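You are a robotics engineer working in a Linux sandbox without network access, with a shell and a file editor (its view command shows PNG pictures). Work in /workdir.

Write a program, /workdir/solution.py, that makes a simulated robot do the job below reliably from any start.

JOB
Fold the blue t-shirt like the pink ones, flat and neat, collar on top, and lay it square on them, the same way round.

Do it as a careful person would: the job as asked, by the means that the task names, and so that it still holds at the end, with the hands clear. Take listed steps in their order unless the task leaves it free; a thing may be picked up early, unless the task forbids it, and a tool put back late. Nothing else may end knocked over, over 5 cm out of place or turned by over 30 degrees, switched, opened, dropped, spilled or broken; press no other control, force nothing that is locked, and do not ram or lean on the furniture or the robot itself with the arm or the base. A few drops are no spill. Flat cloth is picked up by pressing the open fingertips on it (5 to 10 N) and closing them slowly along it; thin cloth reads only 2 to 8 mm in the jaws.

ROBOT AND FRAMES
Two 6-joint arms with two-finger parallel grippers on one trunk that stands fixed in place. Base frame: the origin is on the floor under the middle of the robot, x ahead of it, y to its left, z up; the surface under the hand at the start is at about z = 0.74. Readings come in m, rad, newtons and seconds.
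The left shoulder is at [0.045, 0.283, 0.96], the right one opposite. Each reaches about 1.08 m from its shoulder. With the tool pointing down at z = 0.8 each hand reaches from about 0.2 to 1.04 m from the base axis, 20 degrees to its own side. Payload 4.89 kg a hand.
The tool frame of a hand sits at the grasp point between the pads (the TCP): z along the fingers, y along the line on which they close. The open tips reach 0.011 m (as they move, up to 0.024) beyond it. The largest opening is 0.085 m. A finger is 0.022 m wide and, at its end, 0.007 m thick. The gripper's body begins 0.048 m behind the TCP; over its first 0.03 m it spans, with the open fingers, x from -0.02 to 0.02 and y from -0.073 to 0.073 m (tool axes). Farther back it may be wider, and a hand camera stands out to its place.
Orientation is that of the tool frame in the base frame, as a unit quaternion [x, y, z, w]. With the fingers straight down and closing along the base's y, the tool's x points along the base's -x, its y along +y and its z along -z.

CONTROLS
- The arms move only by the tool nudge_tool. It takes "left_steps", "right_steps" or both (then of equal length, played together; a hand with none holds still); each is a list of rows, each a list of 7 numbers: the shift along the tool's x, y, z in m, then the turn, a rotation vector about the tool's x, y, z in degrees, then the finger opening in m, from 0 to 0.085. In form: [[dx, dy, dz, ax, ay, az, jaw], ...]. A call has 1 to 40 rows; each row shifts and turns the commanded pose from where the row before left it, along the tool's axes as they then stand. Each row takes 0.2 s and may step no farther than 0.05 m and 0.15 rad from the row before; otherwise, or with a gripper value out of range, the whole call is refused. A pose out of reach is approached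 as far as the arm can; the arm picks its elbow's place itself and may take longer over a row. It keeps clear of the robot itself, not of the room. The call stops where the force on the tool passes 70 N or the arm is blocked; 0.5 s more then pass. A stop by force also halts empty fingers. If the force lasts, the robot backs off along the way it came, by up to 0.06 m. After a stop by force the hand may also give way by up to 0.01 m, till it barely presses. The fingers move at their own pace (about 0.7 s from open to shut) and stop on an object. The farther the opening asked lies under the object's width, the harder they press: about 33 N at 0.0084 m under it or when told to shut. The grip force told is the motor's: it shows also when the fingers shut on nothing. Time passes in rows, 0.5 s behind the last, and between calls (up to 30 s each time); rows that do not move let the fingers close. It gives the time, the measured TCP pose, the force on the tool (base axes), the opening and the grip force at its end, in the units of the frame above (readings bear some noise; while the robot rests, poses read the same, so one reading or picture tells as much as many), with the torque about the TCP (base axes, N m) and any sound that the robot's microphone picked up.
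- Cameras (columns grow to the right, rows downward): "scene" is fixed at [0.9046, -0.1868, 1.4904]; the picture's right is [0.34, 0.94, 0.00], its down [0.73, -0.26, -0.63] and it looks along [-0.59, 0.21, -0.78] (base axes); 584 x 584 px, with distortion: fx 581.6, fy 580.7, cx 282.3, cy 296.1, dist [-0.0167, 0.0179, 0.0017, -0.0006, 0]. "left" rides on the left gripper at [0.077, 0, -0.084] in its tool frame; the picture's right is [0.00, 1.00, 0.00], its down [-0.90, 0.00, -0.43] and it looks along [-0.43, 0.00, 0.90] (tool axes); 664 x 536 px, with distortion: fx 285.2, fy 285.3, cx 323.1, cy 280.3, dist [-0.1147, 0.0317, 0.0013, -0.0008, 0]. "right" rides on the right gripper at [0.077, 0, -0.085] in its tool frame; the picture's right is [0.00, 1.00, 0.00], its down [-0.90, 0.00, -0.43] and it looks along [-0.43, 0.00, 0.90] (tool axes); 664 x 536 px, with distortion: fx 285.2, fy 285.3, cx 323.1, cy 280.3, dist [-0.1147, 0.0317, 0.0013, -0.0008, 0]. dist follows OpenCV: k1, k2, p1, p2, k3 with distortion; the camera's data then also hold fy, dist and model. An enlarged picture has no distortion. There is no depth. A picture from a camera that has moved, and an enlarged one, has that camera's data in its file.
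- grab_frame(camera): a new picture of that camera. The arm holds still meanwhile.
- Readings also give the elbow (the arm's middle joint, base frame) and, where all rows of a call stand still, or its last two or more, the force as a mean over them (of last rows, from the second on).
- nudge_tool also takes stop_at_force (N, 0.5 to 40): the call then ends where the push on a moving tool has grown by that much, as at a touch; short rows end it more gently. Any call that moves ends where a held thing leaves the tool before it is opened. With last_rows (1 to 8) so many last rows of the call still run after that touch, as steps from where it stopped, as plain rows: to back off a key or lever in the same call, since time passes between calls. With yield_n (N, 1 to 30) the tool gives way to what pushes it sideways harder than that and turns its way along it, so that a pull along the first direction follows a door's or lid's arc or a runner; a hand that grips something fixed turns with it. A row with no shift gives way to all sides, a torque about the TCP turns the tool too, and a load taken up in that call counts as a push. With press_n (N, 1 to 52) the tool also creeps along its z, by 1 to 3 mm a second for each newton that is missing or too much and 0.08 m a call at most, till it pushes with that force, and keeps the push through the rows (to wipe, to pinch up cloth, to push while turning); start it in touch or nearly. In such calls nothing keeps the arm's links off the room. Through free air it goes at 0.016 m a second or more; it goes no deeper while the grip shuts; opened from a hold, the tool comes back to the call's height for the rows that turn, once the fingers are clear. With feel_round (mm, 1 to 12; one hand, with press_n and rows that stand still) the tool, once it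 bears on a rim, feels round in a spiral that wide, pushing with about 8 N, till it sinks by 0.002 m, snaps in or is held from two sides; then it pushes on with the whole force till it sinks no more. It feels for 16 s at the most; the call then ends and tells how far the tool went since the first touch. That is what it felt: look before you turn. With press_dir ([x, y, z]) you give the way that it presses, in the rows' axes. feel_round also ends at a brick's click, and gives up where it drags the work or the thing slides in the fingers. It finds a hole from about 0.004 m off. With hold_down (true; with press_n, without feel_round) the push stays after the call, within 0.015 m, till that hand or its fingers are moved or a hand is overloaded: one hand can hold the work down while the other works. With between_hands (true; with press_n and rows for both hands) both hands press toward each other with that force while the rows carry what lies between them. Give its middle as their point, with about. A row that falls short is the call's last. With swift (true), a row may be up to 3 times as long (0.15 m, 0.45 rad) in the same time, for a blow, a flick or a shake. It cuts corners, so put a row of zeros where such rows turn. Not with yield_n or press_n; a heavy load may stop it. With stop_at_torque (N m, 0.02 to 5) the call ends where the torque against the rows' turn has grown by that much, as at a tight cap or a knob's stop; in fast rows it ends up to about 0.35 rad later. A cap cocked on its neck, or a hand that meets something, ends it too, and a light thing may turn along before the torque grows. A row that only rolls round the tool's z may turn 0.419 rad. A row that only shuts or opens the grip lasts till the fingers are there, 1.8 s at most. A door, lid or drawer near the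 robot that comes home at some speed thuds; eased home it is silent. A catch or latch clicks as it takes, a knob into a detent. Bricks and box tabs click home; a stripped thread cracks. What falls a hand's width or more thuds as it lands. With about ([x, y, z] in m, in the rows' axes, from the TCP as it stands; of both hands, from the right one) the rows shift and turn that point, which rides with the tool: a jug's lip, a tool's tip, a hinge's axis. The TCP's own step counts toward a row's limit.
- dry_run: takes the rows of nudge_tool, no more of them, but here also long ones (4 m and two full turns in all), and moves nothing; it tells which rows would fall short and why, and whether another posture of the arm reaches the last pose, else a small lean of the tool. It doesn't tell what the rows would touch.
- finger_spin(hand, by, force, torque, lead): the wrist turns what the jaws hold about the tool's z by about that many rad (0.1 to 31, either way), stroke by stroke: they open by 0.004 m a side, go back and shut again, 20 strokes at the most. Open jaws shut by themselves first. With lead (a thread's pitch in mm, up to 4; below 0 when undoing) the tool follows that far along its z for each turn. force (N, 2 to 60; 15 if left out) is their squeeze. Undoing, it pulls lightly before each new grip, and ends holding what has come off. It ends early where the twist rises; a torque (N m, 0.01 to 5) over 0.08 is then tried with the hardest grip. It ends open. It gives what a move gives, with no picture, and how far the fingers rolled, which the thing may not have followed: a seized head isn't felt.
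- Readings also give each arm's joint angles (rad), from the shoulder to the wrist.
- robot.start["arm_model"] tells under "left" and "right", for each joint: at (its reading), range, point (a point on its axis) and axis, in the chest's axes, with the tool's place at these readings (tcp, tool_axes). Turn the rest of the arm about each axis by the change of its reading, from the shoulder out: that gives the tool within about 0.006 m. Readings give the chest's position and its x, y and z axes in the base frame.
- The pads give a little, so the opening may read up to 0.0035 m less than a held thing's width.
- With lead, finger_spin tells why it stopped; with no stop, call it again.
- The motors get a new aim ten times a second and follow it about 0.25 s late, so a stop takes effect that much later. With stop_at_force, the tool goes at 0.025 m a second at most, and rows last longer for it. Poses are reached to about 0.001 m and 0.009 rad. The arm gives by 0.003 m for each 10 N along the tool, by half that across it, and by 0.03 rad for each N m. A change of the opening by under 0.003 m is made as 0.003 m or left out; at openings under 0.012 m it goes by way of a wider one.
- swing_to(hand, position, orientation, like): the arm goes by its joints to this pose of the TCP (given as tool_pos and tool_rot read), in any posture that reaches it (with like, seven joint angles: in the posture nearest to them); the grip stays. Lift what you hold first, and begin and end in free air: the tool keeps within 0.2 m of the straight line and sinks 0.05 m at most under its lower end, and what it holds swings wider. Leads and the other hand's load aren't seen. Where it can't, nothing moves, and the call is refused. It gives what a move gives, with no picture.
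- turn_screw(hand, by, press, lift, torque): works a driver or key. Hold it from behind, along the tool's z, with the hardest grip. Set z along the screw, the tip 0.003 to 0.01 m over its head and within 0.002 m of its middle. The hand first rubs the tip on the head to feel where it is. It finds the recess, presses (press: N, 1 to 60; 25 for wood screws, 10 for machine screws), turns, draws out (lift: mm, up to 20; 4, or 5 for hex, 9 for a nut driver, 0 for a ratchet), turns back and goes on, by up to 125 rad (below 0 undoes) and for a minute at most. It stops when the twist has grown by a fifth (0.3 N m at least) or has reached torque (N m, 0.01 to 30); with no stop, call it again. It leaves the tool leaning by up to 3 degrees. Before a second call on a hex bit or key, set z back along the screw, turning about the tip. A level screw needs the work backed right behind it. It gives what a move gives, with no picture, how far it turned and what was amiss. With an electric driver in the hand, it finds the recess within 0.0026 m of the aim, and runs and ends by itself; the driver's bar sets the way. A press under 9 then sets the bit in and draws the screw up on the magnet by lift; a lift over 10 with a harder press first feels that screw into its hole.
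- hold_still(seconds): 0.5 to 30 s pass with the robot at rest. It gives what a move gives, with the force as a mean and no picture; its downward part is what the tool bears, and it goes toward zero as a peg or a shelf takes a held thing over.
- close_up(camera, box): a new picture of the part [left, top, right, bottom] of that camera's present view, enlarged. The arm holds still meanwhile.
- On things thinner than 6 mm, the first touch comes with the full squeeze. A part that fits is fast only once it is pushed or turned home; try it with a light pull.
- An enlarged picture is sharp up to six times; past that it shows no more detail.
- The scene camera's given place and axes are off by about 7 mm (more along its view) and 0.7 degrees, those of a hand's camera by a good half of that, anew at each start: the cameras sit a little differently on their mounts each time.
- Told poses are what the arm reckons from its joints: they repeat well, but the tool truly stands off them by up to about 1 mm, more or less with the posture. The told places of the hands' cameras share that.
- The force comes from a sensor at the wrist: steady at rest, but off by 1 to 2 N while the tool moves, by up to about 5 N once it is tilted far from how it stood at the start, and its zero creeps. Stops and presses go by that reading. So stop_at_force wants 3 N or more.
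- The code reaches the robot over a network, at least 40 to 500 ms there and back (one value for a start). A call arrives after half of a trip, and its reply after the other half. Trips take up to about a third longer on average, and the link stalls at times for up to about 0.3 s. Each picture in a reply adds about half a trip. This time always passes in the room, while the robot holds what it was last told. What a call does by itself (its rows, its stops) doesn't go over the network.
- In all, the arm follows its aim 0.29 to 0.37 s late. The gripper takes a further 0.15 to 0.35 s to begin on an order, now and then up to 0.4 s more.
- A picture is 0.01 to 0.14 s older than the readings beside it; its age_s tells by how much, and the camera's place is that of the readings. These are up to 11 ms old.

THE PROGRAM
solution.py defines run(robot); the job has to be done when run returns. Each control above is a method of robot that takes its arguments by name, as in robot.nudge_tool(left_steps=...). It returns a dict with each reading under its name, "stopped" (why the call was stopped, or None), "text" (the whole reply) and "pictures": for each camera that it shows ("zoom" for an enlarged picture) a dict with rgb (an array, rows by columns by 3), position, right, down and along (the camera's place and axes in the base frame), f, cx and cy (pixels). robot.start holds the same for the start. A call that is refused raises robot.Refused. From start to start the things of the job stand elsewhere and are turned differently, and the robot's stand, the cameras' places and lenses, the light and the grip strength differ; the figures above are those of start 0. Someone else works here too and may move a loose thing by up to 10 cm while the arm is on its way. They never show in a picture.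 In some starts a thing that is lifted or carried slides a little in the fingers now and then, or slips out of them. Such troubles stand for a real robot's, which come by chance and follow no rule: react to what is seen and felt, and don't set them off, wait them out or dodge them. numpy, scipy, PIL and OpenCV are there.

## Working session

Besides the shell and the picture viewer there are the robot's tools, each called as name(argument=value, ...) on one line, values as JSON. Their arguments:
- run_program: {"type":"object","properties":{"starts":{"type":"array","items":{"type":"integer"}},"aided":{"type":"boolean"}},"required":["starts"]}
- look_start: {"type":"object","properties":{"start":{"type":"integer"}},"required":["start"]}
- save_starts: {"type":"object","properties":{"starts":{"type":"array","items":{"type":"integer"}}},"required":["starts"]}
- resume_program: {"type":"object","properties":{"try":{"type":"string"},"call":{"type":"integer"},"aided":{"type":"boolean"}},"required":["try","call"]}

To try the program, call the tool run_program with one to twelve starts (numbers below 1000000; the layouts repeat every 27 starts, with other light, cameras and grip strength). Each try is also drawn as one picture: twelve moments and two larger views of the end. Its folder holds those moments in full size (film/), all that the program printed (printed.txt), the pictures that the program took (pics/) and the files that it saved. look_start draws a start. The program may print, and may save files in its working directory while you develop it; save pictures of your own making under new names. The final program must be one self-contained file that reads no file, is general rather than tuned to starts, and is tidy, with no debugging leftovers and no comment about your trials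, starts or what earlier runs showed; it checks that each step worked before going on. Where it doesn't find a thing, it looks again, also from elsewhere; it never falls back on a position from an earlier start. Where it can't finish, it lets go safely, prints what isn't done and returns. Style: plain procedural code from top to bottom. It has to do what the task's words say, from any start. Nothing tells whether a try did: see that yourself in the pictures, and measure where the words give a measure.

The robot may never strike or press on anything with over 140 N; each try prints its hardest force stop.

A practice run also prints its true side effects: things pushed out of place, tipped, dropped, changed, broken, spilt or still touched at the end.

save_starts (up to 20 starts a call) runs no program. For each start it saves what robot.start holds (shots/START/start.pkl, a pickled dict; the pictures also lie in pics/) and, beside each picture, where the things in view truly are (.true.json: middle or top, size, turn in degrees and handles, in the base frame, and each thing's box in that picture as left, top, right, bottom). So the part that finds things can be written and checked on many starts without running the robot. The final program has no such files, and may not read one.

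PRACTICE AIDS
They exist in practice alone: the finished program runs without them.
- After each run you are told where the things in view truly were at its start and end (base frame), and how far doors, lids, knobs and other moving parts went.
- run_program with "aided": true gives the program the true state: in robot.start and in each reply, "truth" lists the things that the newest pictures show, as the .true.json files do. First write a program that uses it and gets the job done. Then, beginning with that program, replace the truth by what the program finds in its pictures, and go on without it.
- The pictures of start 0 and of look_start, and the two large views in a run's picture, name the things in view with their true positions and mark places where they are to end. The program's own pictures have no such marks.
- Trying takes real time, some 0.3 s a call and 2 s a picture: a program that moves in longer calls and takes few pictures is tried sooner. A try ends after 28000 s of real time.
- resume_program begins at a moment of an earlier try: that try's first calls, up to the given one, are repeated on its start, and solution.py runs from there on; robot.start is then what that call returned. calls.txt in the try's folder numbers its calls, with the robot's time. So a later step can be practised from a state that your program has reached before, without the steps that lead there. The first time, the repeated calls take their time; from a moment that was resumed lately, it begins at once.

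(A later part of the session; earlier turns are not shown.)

View /workdir/dev/ov0.png

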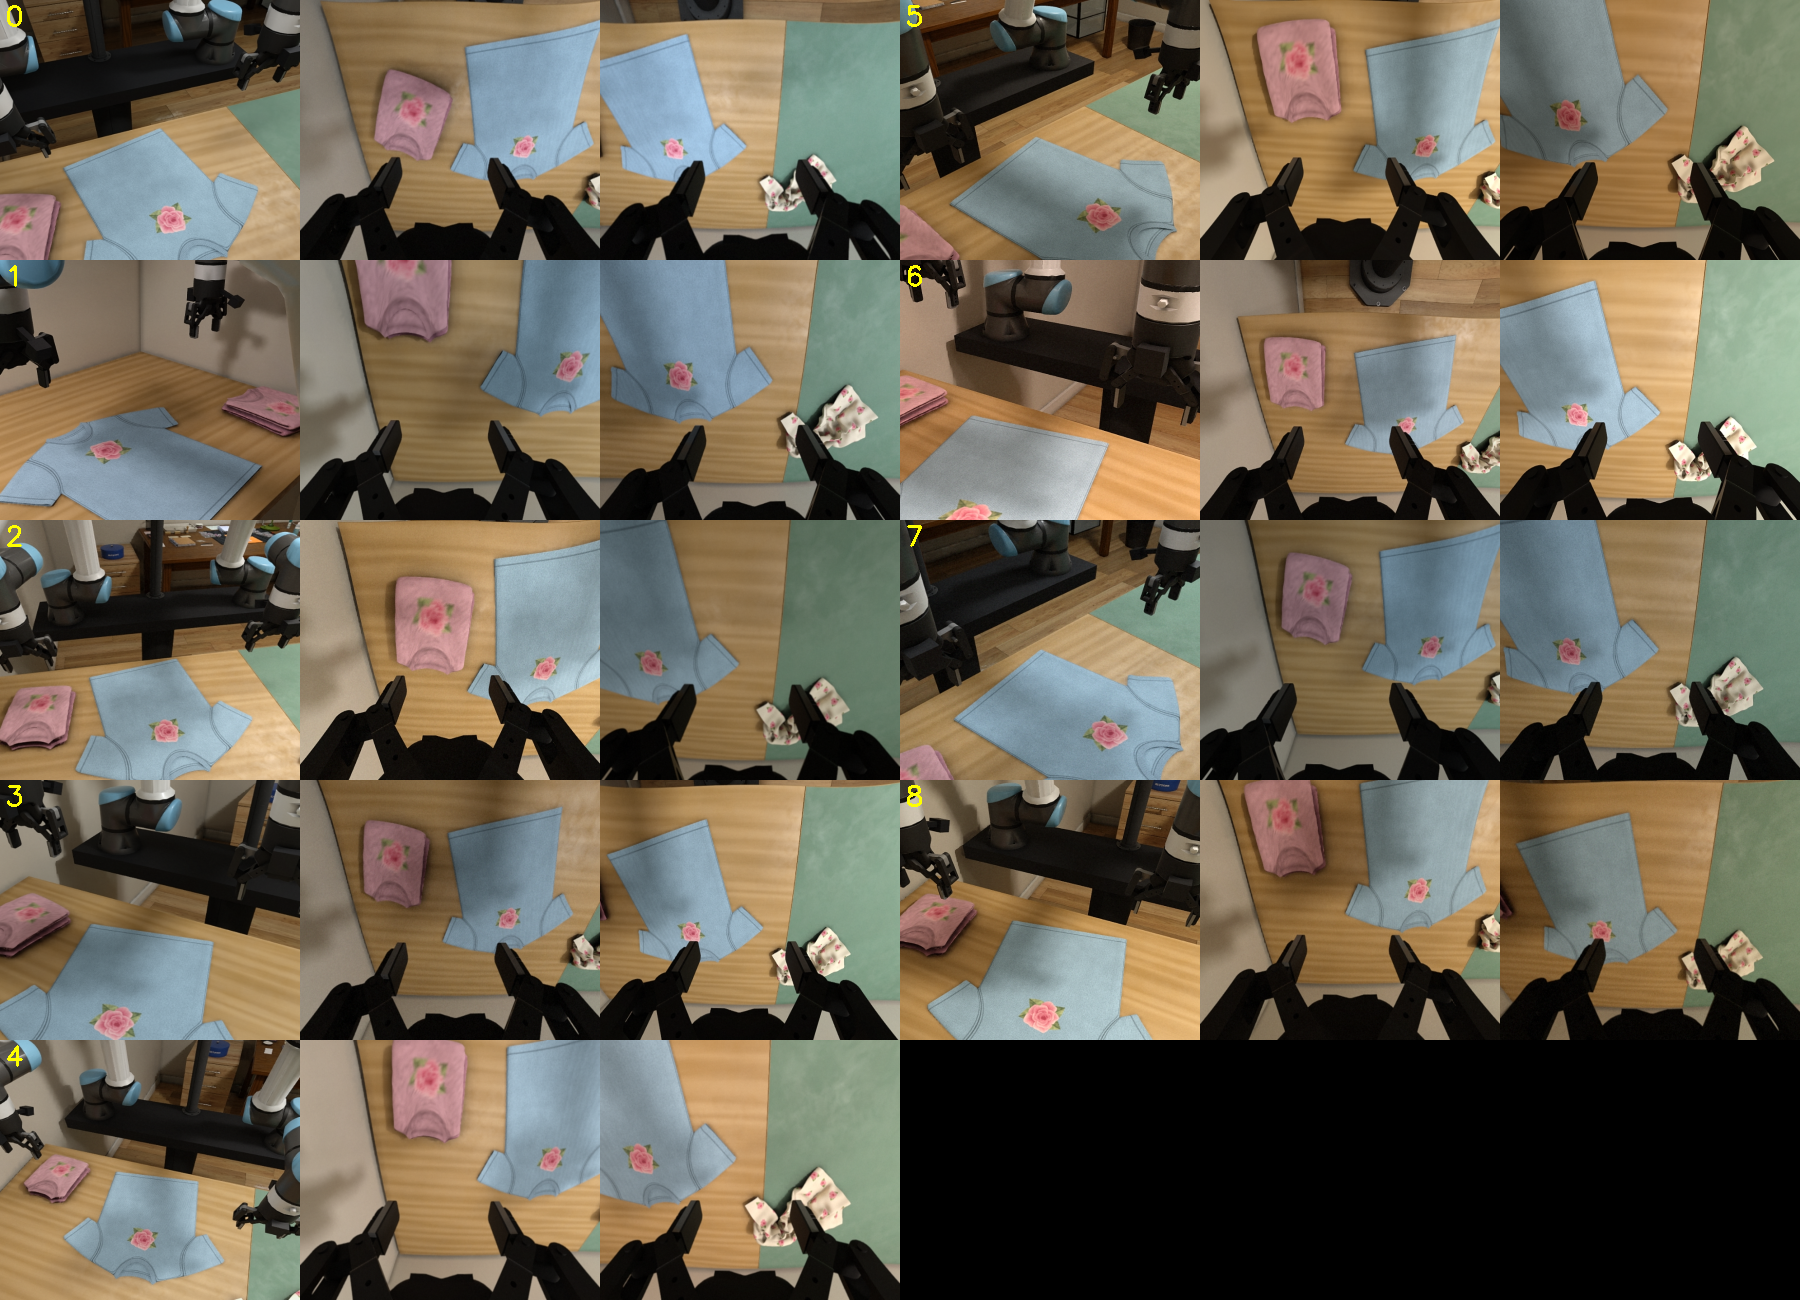

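View /workdir/dev/ov1.png

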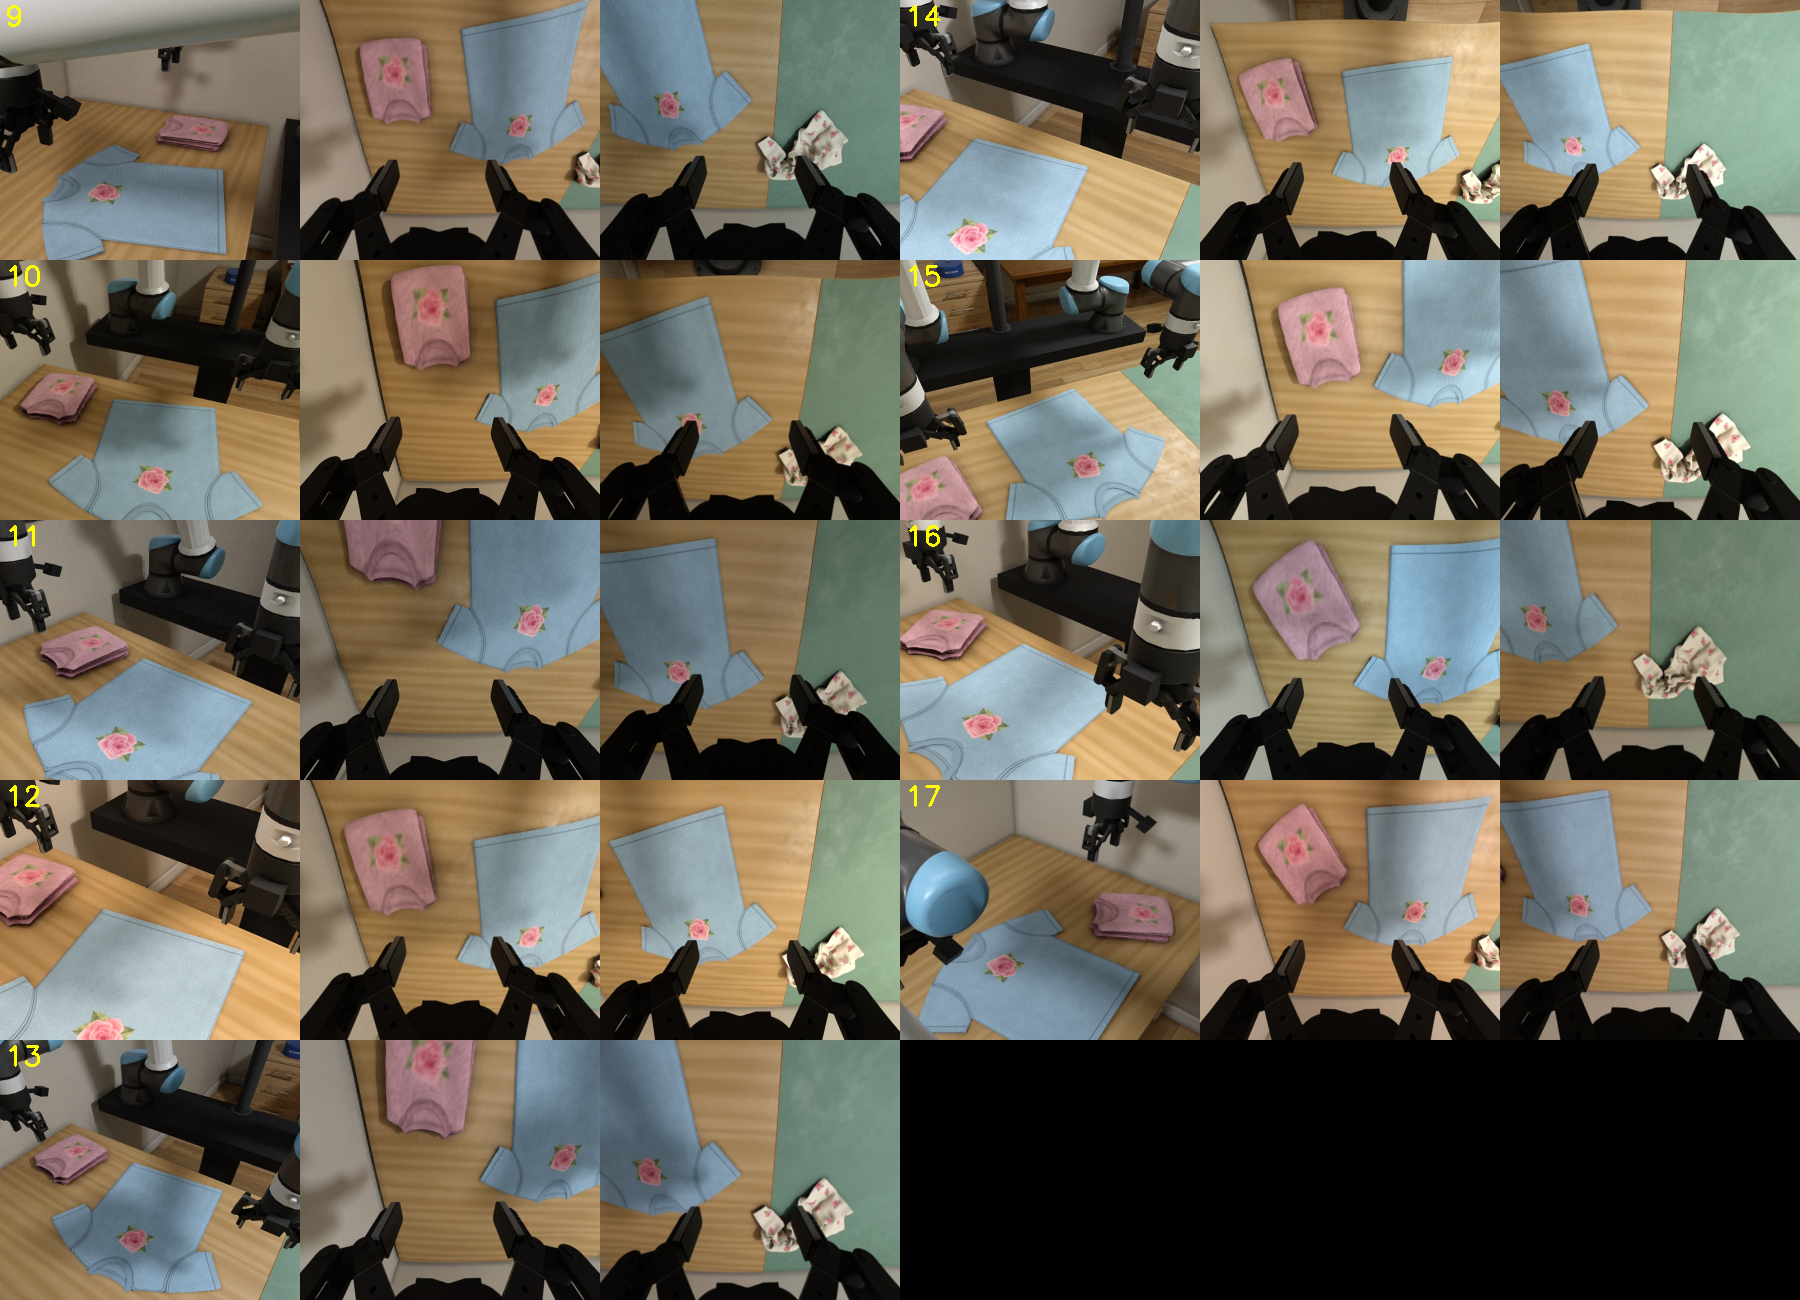

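View /workdir/dev/ov2.png

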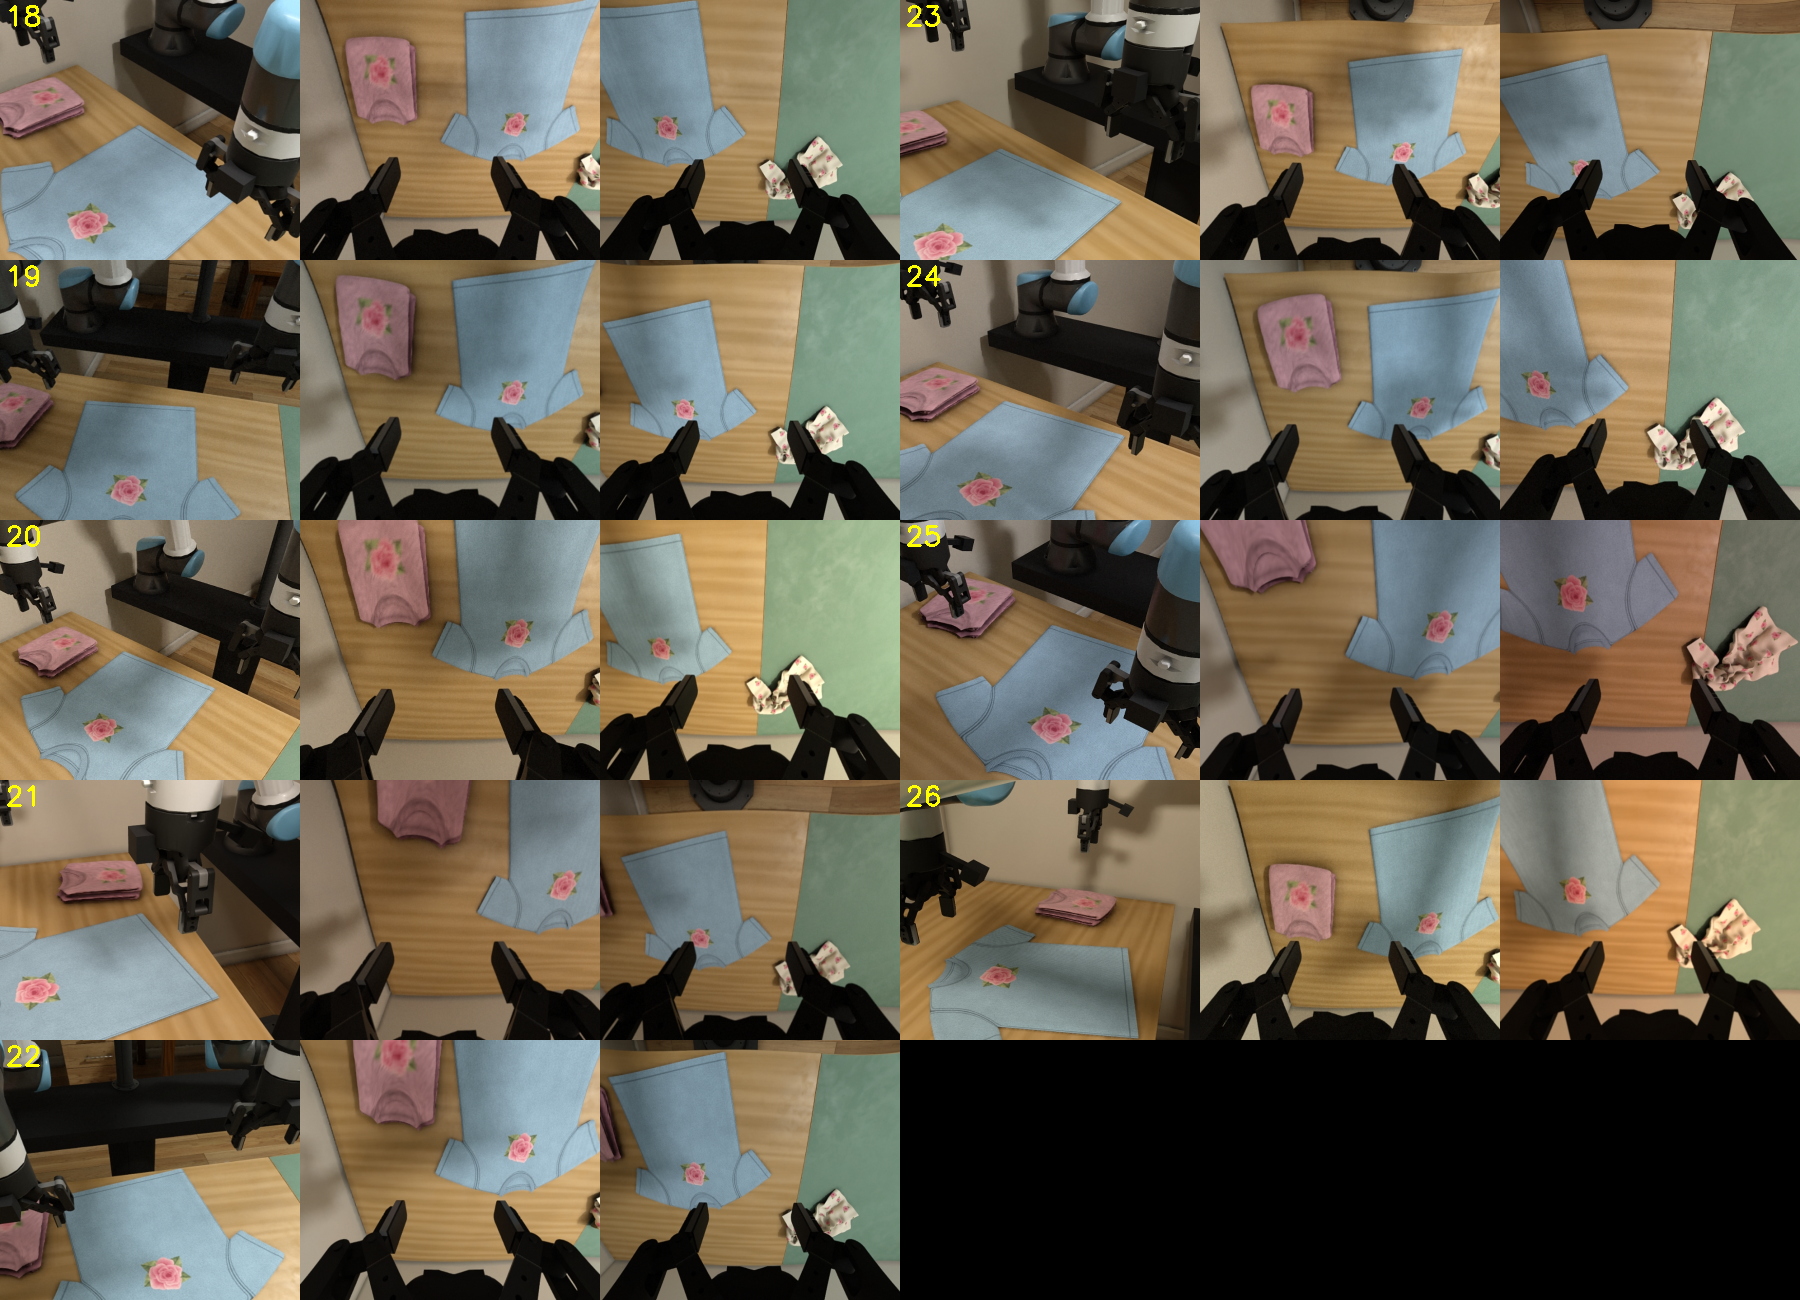

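```bash
cd /workdir && cat > dev/lib.py <<'E'
import time, pickle
import numpy as np, cv2
from scipy.spatial.transform import Rotation as Rot, Slerp

DOWN = Rot.from_quat([0, 1, 0, 0])
HANDS = ('left', 'right')
S = {}

def note(r):
    for k, v in r.items():
        if k != 'pictures':
            S[k] = v
    return r

def pose(h):
    return np.array(S[h + '_tool_pos'], float), Rot.from_quat(S[h + '_tool_rot'])

def ori(yaw=0, pitch=0, roll=0):
    """degrees; yaw about base z, then lean about the tool's y (pitch) and x (roll)"""
    return Rot.from_euler('z', yaw, degrees=True) * DOWN * Rot.from_euler('y', pitch, degrees=True) * Rot.from_euler('x', roll, degrees=True)

def show(tag):
    print(tag, 't=%.1f' % S['time'], 'real=%.0f' % (time.time() - S['t0']), 'stop', S['stopped'])
    for h in HANDS:
        print('   ', h, S[h + '_tool_pos'], 'F', S[h + '_force'], 'w', S[h + '_width'], 'g', S[h + '_grasp_force'])

def play(robot, paths, **kw):
    """paths: hand -> list of (pos, rot, jaw), one per row"""
    n = len(next(iter(paths.values())))
    r = None
    rows = {}
    for h, path in paths.items():
        p, R = pose(h)
        rows[h] = []
        for q, Q, jaw in path:
            rows[h].append([*map(float, R.inv().apply(q - p)), *map(float, np.degrees((R.inv() * Q).as_rotvec())), float(jaw)])
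            p, R = q, Q
            S[h + '_jaw'] = jaw
    for i in range(0, n, 40):
        r = note(robot.nudge_tool(**{h + '_steps': rows[h][i:i + 40] for h in rows}, **kw))
        if r['stopped']:
            break
    return r

def go(robot, goals, step=0.04, n=None, **kw):
    """goals: hand -> (pos|None, rot|None, jaw|None)"""
    full = {}
    need = 1
    for h, (q, Q, jaw) in goals.items():
        p, R = pose(h)
        q = p if q is None else np.array(q, float)
        Q = R if Q is None else Q
        jaw = S[h + '_jaw'] if jaw is None else jaw
        full[h] = p, R, q, Q, jaw
        need = max(need, int(np.ceil(np.linalg.norm(q - p) / step)), int(np.ceil((R.inv() * Q).magnitude() / 0.14)))
    n = max(n or 1, need)
    paths = {}
    for h, (p, R, q, Q, jaw) in full.items():
        v = (R.inv() * Q).as_rotvec()
        paths[h] = [(p + (q - p) * k / n, R * Rot.from_rotvec(v * k / n), jaw) for k in range(1, n + 1)]
    return play(robot, paths, **kw)

def snap(robot, cam, name):
    r = note(robot.grab_frame(camera=cam))
    p = r['pictures'][cam]
    pickle.dump(p, open(name + '.pkl', 'wb'))
    return p

def begin(robot):
    note(robot.start)
    S['t0'] = time.time()
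    for h in HANDS:
        S[h + '_jaw'] = 0.085 if S[h + '_width'] > 0.08 else (0.0 if S[h + '_grasp_force'] > 5 else S[h + '_width'])
E
cat > dev/e1.py <<'E'
def run(robot):
    begin(robot)
    T = [t for t in robot.start['truth'] if t['name'].startswith('blue')][0] if isinstance(robot.start['truth'], list) else None
    print(robot.start['truth'])
    c = np.array(T['own_corners'])[:, :2]
    r = go(robot, {'left': ([0.55, 0.12, 1.2], ori(), None), 'right': ([0.55, -0.25, 1.2], ori(), None)})
    print(r['text'], r['pictures'].keys())
    show('up')
    snap(robot, 'left', 'l0'); snap(robot, 'right', 'r0')
    show('pics')
    hem = (c[0] + c[1]) / 2
    v = (c[0] - c[1]) / np.linalg.norm(c[0] - c[1]); u = np.array([v[1], -v[0]])
    yaw = np.degrees(np.arctan2(u[1], u[0]))
    P = {'left': hem + u * 0.02 + v * 0.12, 'right': hem + u * 0.02 - v * 0.12}
    go(robot, {h: ([*P[h], 0.78], ori(yaw), 0.04) for h in HANDS})
    show('above')
    go(robot, {h: ([*P[h], 0.768], ori(yaw), 0.04) for h in HANDS})
    show('near')
    r = note(robot.nudge_tool(**{h + '_steps': [[0, 0, 0, 0, 0, 0, 0.04]] * 6 for h in HANDS}, press_n=7))
    print(r['text'])
    show('pressed')
    r = note(robot.nudge_tool(**{h + '_steps': [[0, 0, 0, 0, 0, 0, j] for j in list(np.linspace(0.036, 0.0, 10)) + [0, 0]] for h in HANDS}, press_n=7))
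    print(r['text'])
    for h in HANDS: S[h + '_jaw'] = 0
    show('shut')
    snap(robot, 'left', 'l1')
    go(robot, {h: ([*P[h], 0.86], ori(yaw), 0) for h in HANDS}, step=0.02)
    show('lifted')
    snap(robot, 'left', 'l2'); snap(robot, 'scene', 's2')
    show('end')
E
cat dev/lib.py dev/e1.py > solution.py
```

```text
(no output)
```

run_program(starts=[4], aided=true)

```text
start 4: the program ran to its end; ended at 19 s after 11 calls; force stops 0; side effects: rose tee is still touched; picture: runs/004_start4/film.png
truly, at the start (base frame, m): blue t-shirt middle [0.6, -0.007, 0.742], its own corners (two of the hem, then the upper outer ends) [[0.347, 0.125, 0.742], [0.394, -0.204, 0.742], [0.749, -0.24, 0.743], [0.678, 0.259, 0.743]], the middle of its top edge [0.801, 0.022, 0.742], 100% lying open; folded pink t-shirt middle [0.504, -0.403, 0.771], turned -95.0 degrees; floral cloth middle [0.844, 0.425, 0.766], its own corners [[0.887, 0.381, 0.74], [0.797, 0.287, 0.758], [0.712, 0.505, 0.74], [0.859, 0.607, 0.74]], 29% lying open; folded pink t-shirt middle [0.514, -0.405, 0.75], turned -97.0 degrees
truly, at the end (base frame, m): blue t-shirt middle [0.571, -0.011, 0.762], its own corners (two of the hem, then the upper outer ends) [[0.346, 0.086, 0.817], [0.388, -0.162, 0.802], [0.715, -0.244, 0.743], [0.643, 0.253, 0.743]], the middle of its top edge [0.765, 0.017, 0.742], 96% lying open; folded pink t-shirt middle [0.504, -0.403, 0.771], turned -95.0 degrees; folded pink t-shirt middle [0.514, -0.405, 0.75], turned -97.0 degrees
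g 0.1
time: 8.8
left_tool_pos: [0.3729, 0.0819, 0.7647]
left_tool_rot: [-0.07, 0.998, -0.001, 0.003]
left_force: [-0.6, 0.3, 6.9]
left_mean force: [-0.17, 0.19, 5.36]
left_moment: [0.05, 0.06, 0.0]
left_width: 0.0404
left_grasp_force: 0.8
left_joint angles: [0.529, 0.384, 0.0, 2.279, 2.669, 1.573, 0.668]
left_elbow: [0.194, 0.334, 1.354]
right_tool_pos: [0.4075, -0.1548, 0.7645]
right_tool_rot: [-0.073, 0.997, 0.001, 0.0]
right_force: [-0.8, -0.1, 7.0]
right_mean force: [-0.61, 0.03, 5.37]
right_moment: [-0.05, 0.08, 0.0]
right_width: 0.0404
right_grasp_force: 0.3
right_joint angles: [0.339, 0.349, 0.0, 2.342, 2.693, 1.569, 0.192]
right_elbow: [0.195, -0.3651, 1.359]
left joints allow a turn about the tool's z of: [3.665, -2.269]
right joints allow a turn about the tool's z of: [2.793, -3.142]
chest position: [-0.0001, 0.0003, 0.96]
chest axes: [[1.0, 0.0, 0.0002], [0.0, 1.0, 0.0], [-0.0002, 0.0, 1.0]]
pressed t=8.8 real=22 stop None
    left [0.3729, 0.0819, 0.7647] F [-0.6, 0.3, 6.9] w 0.0404 g 0.8
    right [0.4075, -0.1548, 0.7645] F [-0.8, -0.1, 7.0] w 0.0404 g 0.3
time: 17.1
left_tool_pos: [0.374, 0.0808, 0.7664]
left_tool_rot: [-0.069, 0.998, -0.001, 0.003]
left_force: [0.5, -4.5, 7.5]
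left_mean force: [0.37, -3.69, 7.26]
left_moment: [-0.07, 0.13, 0.0]
left_width: 0.0048
left_grasp_force: 10.1
left_joint angles: [0.531, 0.382, 0.0, 2.274, 2.663, 1.573, 0.668]
left_elbow: [0.1929, 0.334, 1.354]
right_tool_pos: [0.4075, -0.1541, 0.7665]
right_tool_rot: [-0.073, 0.997, 0.004, 0.002]
right_force: [0.9, 3.8, 5.3]
right_mean force: [0.44, 3.22, 7.18]
right_moment: [0.1, 0.0, 0.0]
right_width: 0.0048
right_grasp_force: 9.4
right_joint angles: [0.339, 0.342, 0.0, 2.346, 2.695, 1.566, 0.192]
right_elbow: [0.192, -0.366, 1.36]
left joints allow a turn about the tool's z of: [3.665, -2.269]
right joints allow a turn about the tool's z of: [2.793, -3.142]
chest position: [-0.0, 0.0003, 0.96]
chest axes: [[1.0, 0.0, 0.0002], [0.0, 1.0, 0.0], [-0.0002, 0.0, 1.0]]
shut t=17.1 real=75 stop None
    left [0.374, 0.0808, 0.7664] F [0.5, -4.5, 7.5] w 0.0048 g 10.1
    right [0.4075, -0.1541, 0.7665] F [0.9, 3.8, 5.3] w 0.0048 g 9.4
lifted t=19.0 real=92 stop None
    left [0.3728, 0.0821, 0.8571] F [0.7, -4.6, -0.8] w 0.0048 g 8.9
    right [0.4069, -0.1552, 0.8577] F [-0.7, 3.9, -0.7] w 0.0048 g 9.6
end t=19.0 real=97 stop None
    left [0.3728, 0.0821, 0.8571] F [0.7, -4.6, -0.8] w 0.0048 g 8.9
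    right [0.4069, -0.1552, 0.8577] F [-0.7, 3.9, -0.7] w 0.0048 g 9.6
```

View /workdir/runs/004_start4/film.png

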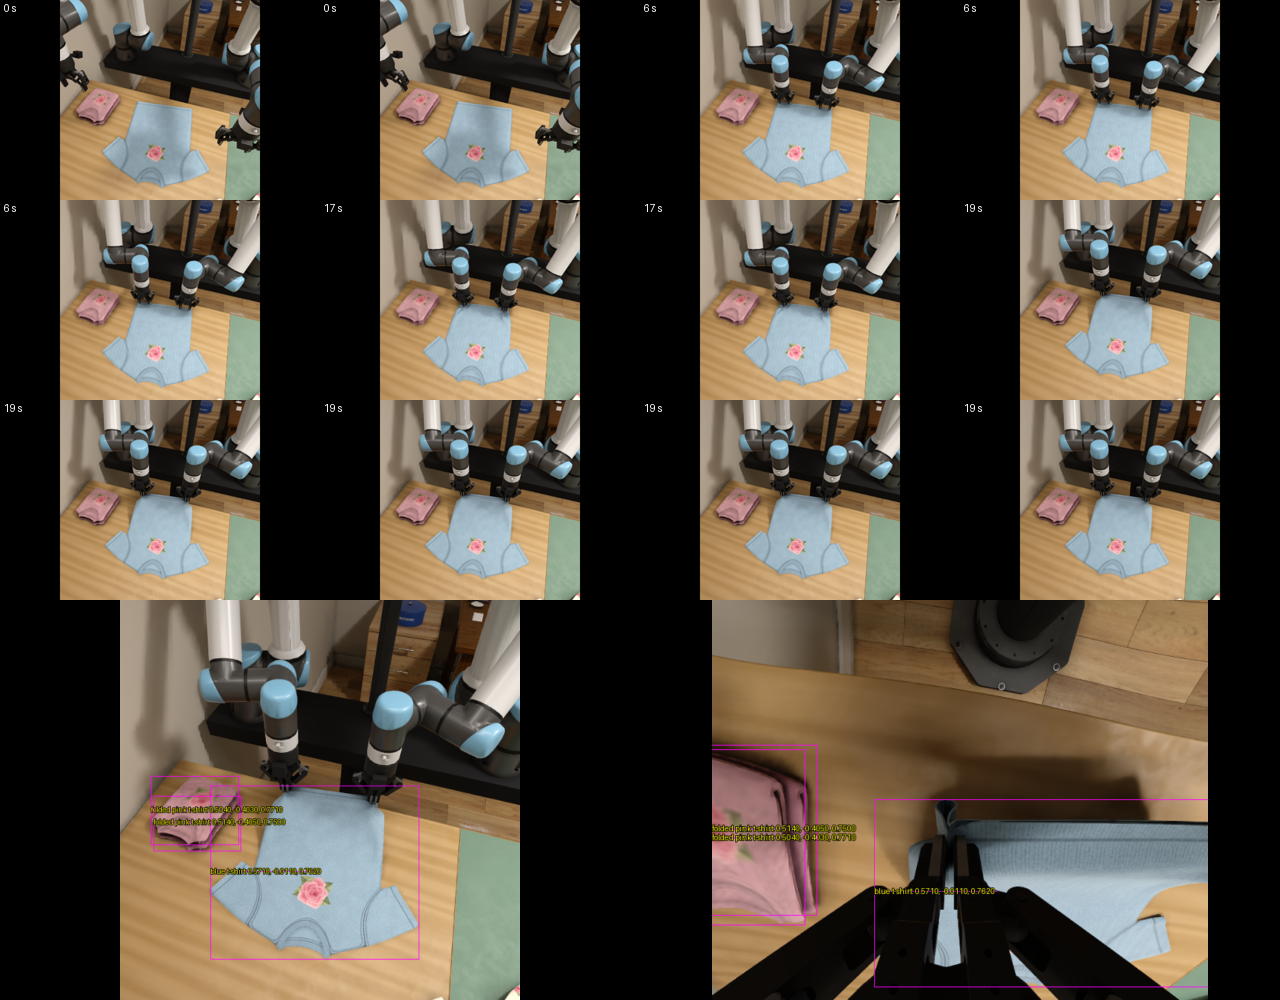

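```bash
cd /workdir; ls -R runs/004_start4; cat runs/004_start4/calls.txt; head -50 runs/004_start4/printed.txt | cut -c1-400
```

```text
runs/004_start4:
calls.txt
film
film.png
l0.pkl
l1.pkl
l2.pkl
pics
printed.txt
r0.pkl
s2.pkl
solution.py

runs/004_start4/film:
00_0s.png
01_0s.png
02_6s.png
03_6s.png
04_6s.png
05_17s.png
06_17s.png
07_19s.png
08_19s.png
09_19s.png
10_19s.png
11_19s.png

runs/004_start4/pics:
000_left.json
000_left.png
000_right.json
000_right.png
000_scene.json
000_scene.png
002_left.json
002_left.png
003_right.json
003_right.png
010_left.json
010_left.png
012_left.json
012_left.png
013_scene.json
013_scene.png
1 2.4 s nudge_tool
2 2.5 s grab_frame
3 2.7 s grab_frame
4 5.9 s nudge_tool
5 6.8 s nudge_tool
6 8.8 s nudge_tool
7 17.1 s nudge_tool
8 17.2 s grab_frame
9 19.0 s nudge_tool
10 19.1 s grab_frame
11 19.3 s grab_frame
[{'name': 'blue t-shirt', 'centre': [0.6, -0.007, 0.742], 'corners': [[0.347, 0.125, 0.742], [0.394, -0.204, 0.742], [0.749, -0.24, 0.743], [0.678, 0.259, 0.743]], 'top_z': 0.75, 'own_corners': [[0.347, 0.125, 0.742], [0.394, -0.204, 0.742], [0.749, -0.24, 0.743], [0.678, 0.259, 0.743]], 'lies_open': 1.0, 'neck': [0.801, 0.022, 0.742]}, {'name': 'folded pink t-shirt', 'centre': [0.504, -0.403, 0.7
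time: 2.4
left_tool_pos: [0.5493, 0.1198, 1.2]
left_tool_rot: [-0.001, 1.0, 0.001, 0.001]
left_force: [0.2, 0.2, -0.6]
left_moment: [-0.04, 0.04, -0.01]
left_width: 0.0852
left_grasp_force: 0.1
left_joint angles: [0.316, 0.168, 0.0, 1.241, 1.41, 1.573, 0.318]
left_elbow: [0.125, 0.3911, 1.379]
right_tool_pos: [0.5499, -0.2502, 1.2001]
right_tool_rot: [-0.001, 1.0, 0.001, 0.002]
right_force: [0.0, -0.4, -0.3]
right_moment: [0.08, -0.01, 0.0]
right_width: 0.0852
right_grasp_force: 0.1
right_joint angles: [0.072, 0.03, 0.0, 1.396, 1.428, 1.571, 0.072]
right_elbow: [0.0719, -0.4118, 1.385]
left joints allow a turn about the tool's z of: [3.316, -2.618]
right joints allow a turn about the tool's z of: [2.967, -3.142]
chest position: [0.0001, 0.0003, 0.96]
chest axes: [[1.0, 0.0, -0.0001], [0.0, 1.0, 0.0], [0.0001, 0.0, 1.0]] dict_keys([])
up t=2.4 real=3 stop None
    left [0.5493, 0.1198, 1.2] F [0.2, 0.2, -0.6] w 0.0852 g 0.1
    right [0.5499, -0.2502, 1.2001] F [0.0, -0.4, -0.3] w 0.0852 g 0.1
pics t=2.4 real=6 stop None
    left [0.5493, 0.1198, 1.2] F [0.2, 0.2, -0.6] w 0.0852 g 0.1
    right [0.5499, -0.2502, 1.2001] F [0.0, -0.4, -0.3] w 0.0852 g 0.1
above t=5.9 real=9 stop None
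    left [0.3732, 0.0821, 0.78] F [0.5, -0.3, 0.3] w 0.04 g 0.1
    right [0.406, -0.1561, 0.7807] F [0.2, 0.3, 0.2] w 0.04 g 0.0
near t=6.8 real=13 stop None
    left [0.3731, 0.0821, 0.7682] F [0.4, 0.1, 0.3] w 0.04 g 0.2
    right [0.4072, -0.1547, 0.768] F [0.2, -0.2, 0.3] w 0.04 g 0.1
time: 8.8
left_tool_pos: [0.3729, 0.0819, 0.7647]
left_tool_rot: [-0.07, 0.998, -0.001, 0.003]
left_force: [-0.6, 0.3, 6.9]
left_mean force: [-0.17, 0.19, 5.36]
left_moment: [0.05, 0.06, 0.0]
left_width: 0.0404
left_grasp_force: 0.8
left_joint angles: [0.529, 0.384, 0.0, 2.279, 2.669, 1.573, 0.668]
left_elbow: [0.194, 0.334, 1.354]
right_tool_pos: [0.4075, -0.1548, 0.7645]
right_tool_rot: [-0.073, 0.997, 0.001, 0.0]
right_force: [-0.8, -0.1, 7.0]
right_mean force: [-0.61, 0.03, 5.37]
right_moment: [-0.05, 0.08, 0.0]
right_width: 0.0404
```

```bash
cd /workdir && cat > dev/mont.py <<'E'
import sys, cv2, numpy as np
out=sys.argv[1]; cols=int(sys.argv[2]); w=int(sys.argv[3]); fs=sys.argv[4:]
ims=[]
for f in fs:
    im=cv2.imread(f); h=int(w*0.85)
    s=min(w/im.shape[1],h/im.shape[0]); im=cv2.resize(im,None,fx=s,fy=s,interpolation=cv2.INTER_AREA)
    c=np.zeros((h,w,3),np.uint8); c[:im.shape[0],:im.shape[1]]=im[:h,:w]
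    cv2.putText(c,f.split('/')[-1][:-4],(4,14),0,0.5,(0,255,255),1); ims.append(c)
while len(ims)%cols: ims.append(ims[0]*0)
cv2.imwrite(out,np.vstack([np.hstack(ims[i:i+cols]) for i in range(0,len(ims),cols)]))
E
python3 dev/mont.py dev/m.png 2 660 runs/004_start4/pics/{002_left,003_right,010_left,012_left}.png
```

```text
(no output)
```

View /workdir/dev/m.png

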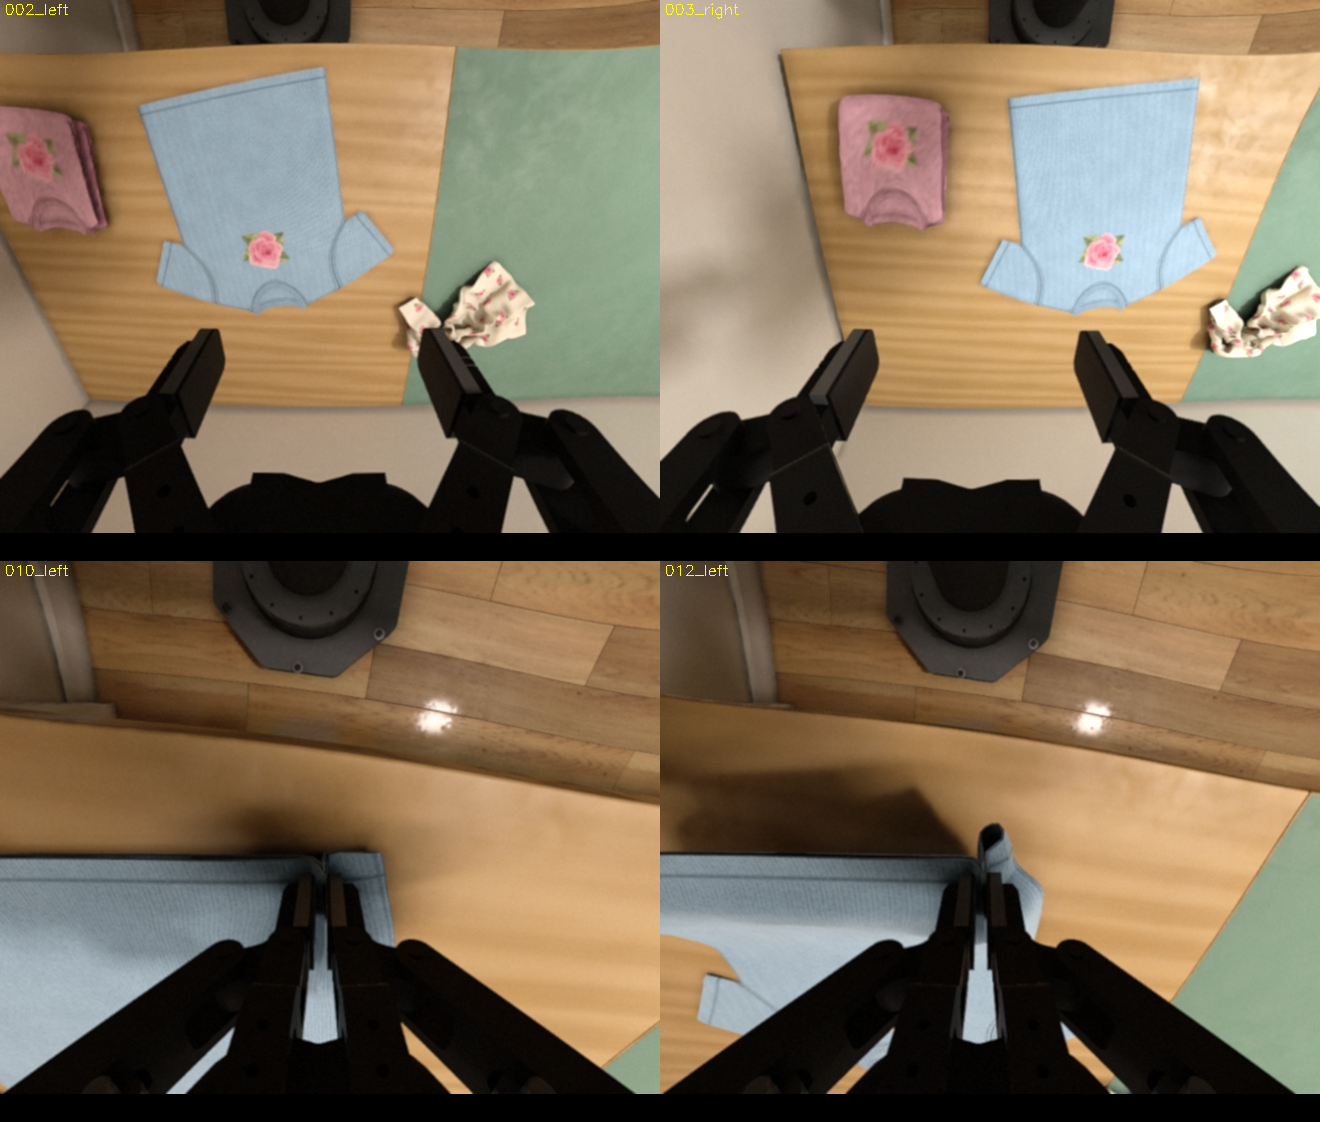

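```bash
cd /workdir && cat > dev/vis.py <<'E'
import pickle, sys, json, numpy as np, cv2
def project(pic, P):
    d = np.asarray(P, float) - pic['position']
    z = d @ pic['along']; x = d @ pic['right'] / z; y = d @ pic['down'] / z
    r2 = x * x + y * y
    ok = (z > 0.02) & (r2 < 3.0)
    if 'dist' in pic:
        k1, k2, p1, p2, k3 = pic['dist']
        k = 1 + k1 * r2 + k2 * r2 ** 2 + k3 * r2 ** 3
        x, y = x * k + 2 * p1 * x * y + p2 * (r2 + 2 * x * x), y * k + p1 * (r2 + 2 * y * y) + 2 * p2 * x * y
    return np.where(ok, pic['f'] * x + pic['cx'], -9), np.where(ok, pic.get('fy', pic['f']) * y + pic['cy'], -9)
def ortho(pic, z, x0, x1, y0, y1, res=0.001, grid=True):
    # x up, y left
    X, Y = np.meshgrid(np.arange(x1, x0, -res), np.arange(y1, y0, -res), indexing='ij')
    u, v = project(pic, np.stack([X, Y, X * 0 + z], -1))
    im = cv2.remap(np.ascontiguousarray(pic['rgb'][..., ::-1]), u.astype(np.float32), v.astype(np.float32), cv2.INTER_CUBIC)
    if grid:
        for x in np.arange(np.ceil(x0 * 20) / 20, x1, 0.05):
            for y in np.arange(np.ceil(y0 * 20) / 20, y1, 0.05):
                cv2.circle(im, (round((y1 - y) / res), round((x1 - x) / res)), 1, (0, 0, 0), -1)
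        for x in np.arange(np.ceil(x0 * 10) / 10, x1, 0.1): cv2.putText(im, '%.1f' % x, (0, round((x1 - x) / res) + 4), 0, 0.4, (0, 0, 255))
        for y in np.arange(np.ceil(y0 * 10) / 10, y1, 0.1): cv2.putText(im, '%.1f' % y, (round((y1 - y) / res) - 10, 10), 0, 0.4, (0, 0, 255))
    return im
def load(f):
    if f.endswith('.pkl'): return pickle.load(open(f, 'rb'))
    p = json.load(open(f[:-4] + '.json')); p = {k: (np.array(v) if isinstance(v, list) else v) for k, v in p.items()}
    p['rgb'] = cv2.imread(f)[..., ::-1]; return p
if __name__ == '__main__':
    z, x0, x1, y0, y1, res, cols = map(float, sys.argv[1:8]); cols=int(cols)
    ims = []
    for f in sys.argv[8:]:
        im = ortho(load(f), z, x0, x1, y0, y1, res); cv2.putText(im, f.split('/')[-1], (30, 30), 0, 0.5, (0, 0, 0)); ims.append(im)
    while len(ims) % cols: ims.append(ims[0] * 0)
    cv2.imwrite('dev/m.png', np.vstack([np.hstack(ims[i:i + cols]) for i in range(0, len(ims), cols)]))
E
python3 dev/vis.py 0.742 0.2 1.15 -0.75 0.55 0.001 1 runs/004_start4/r0.pkl
```

```text
(no output)
```

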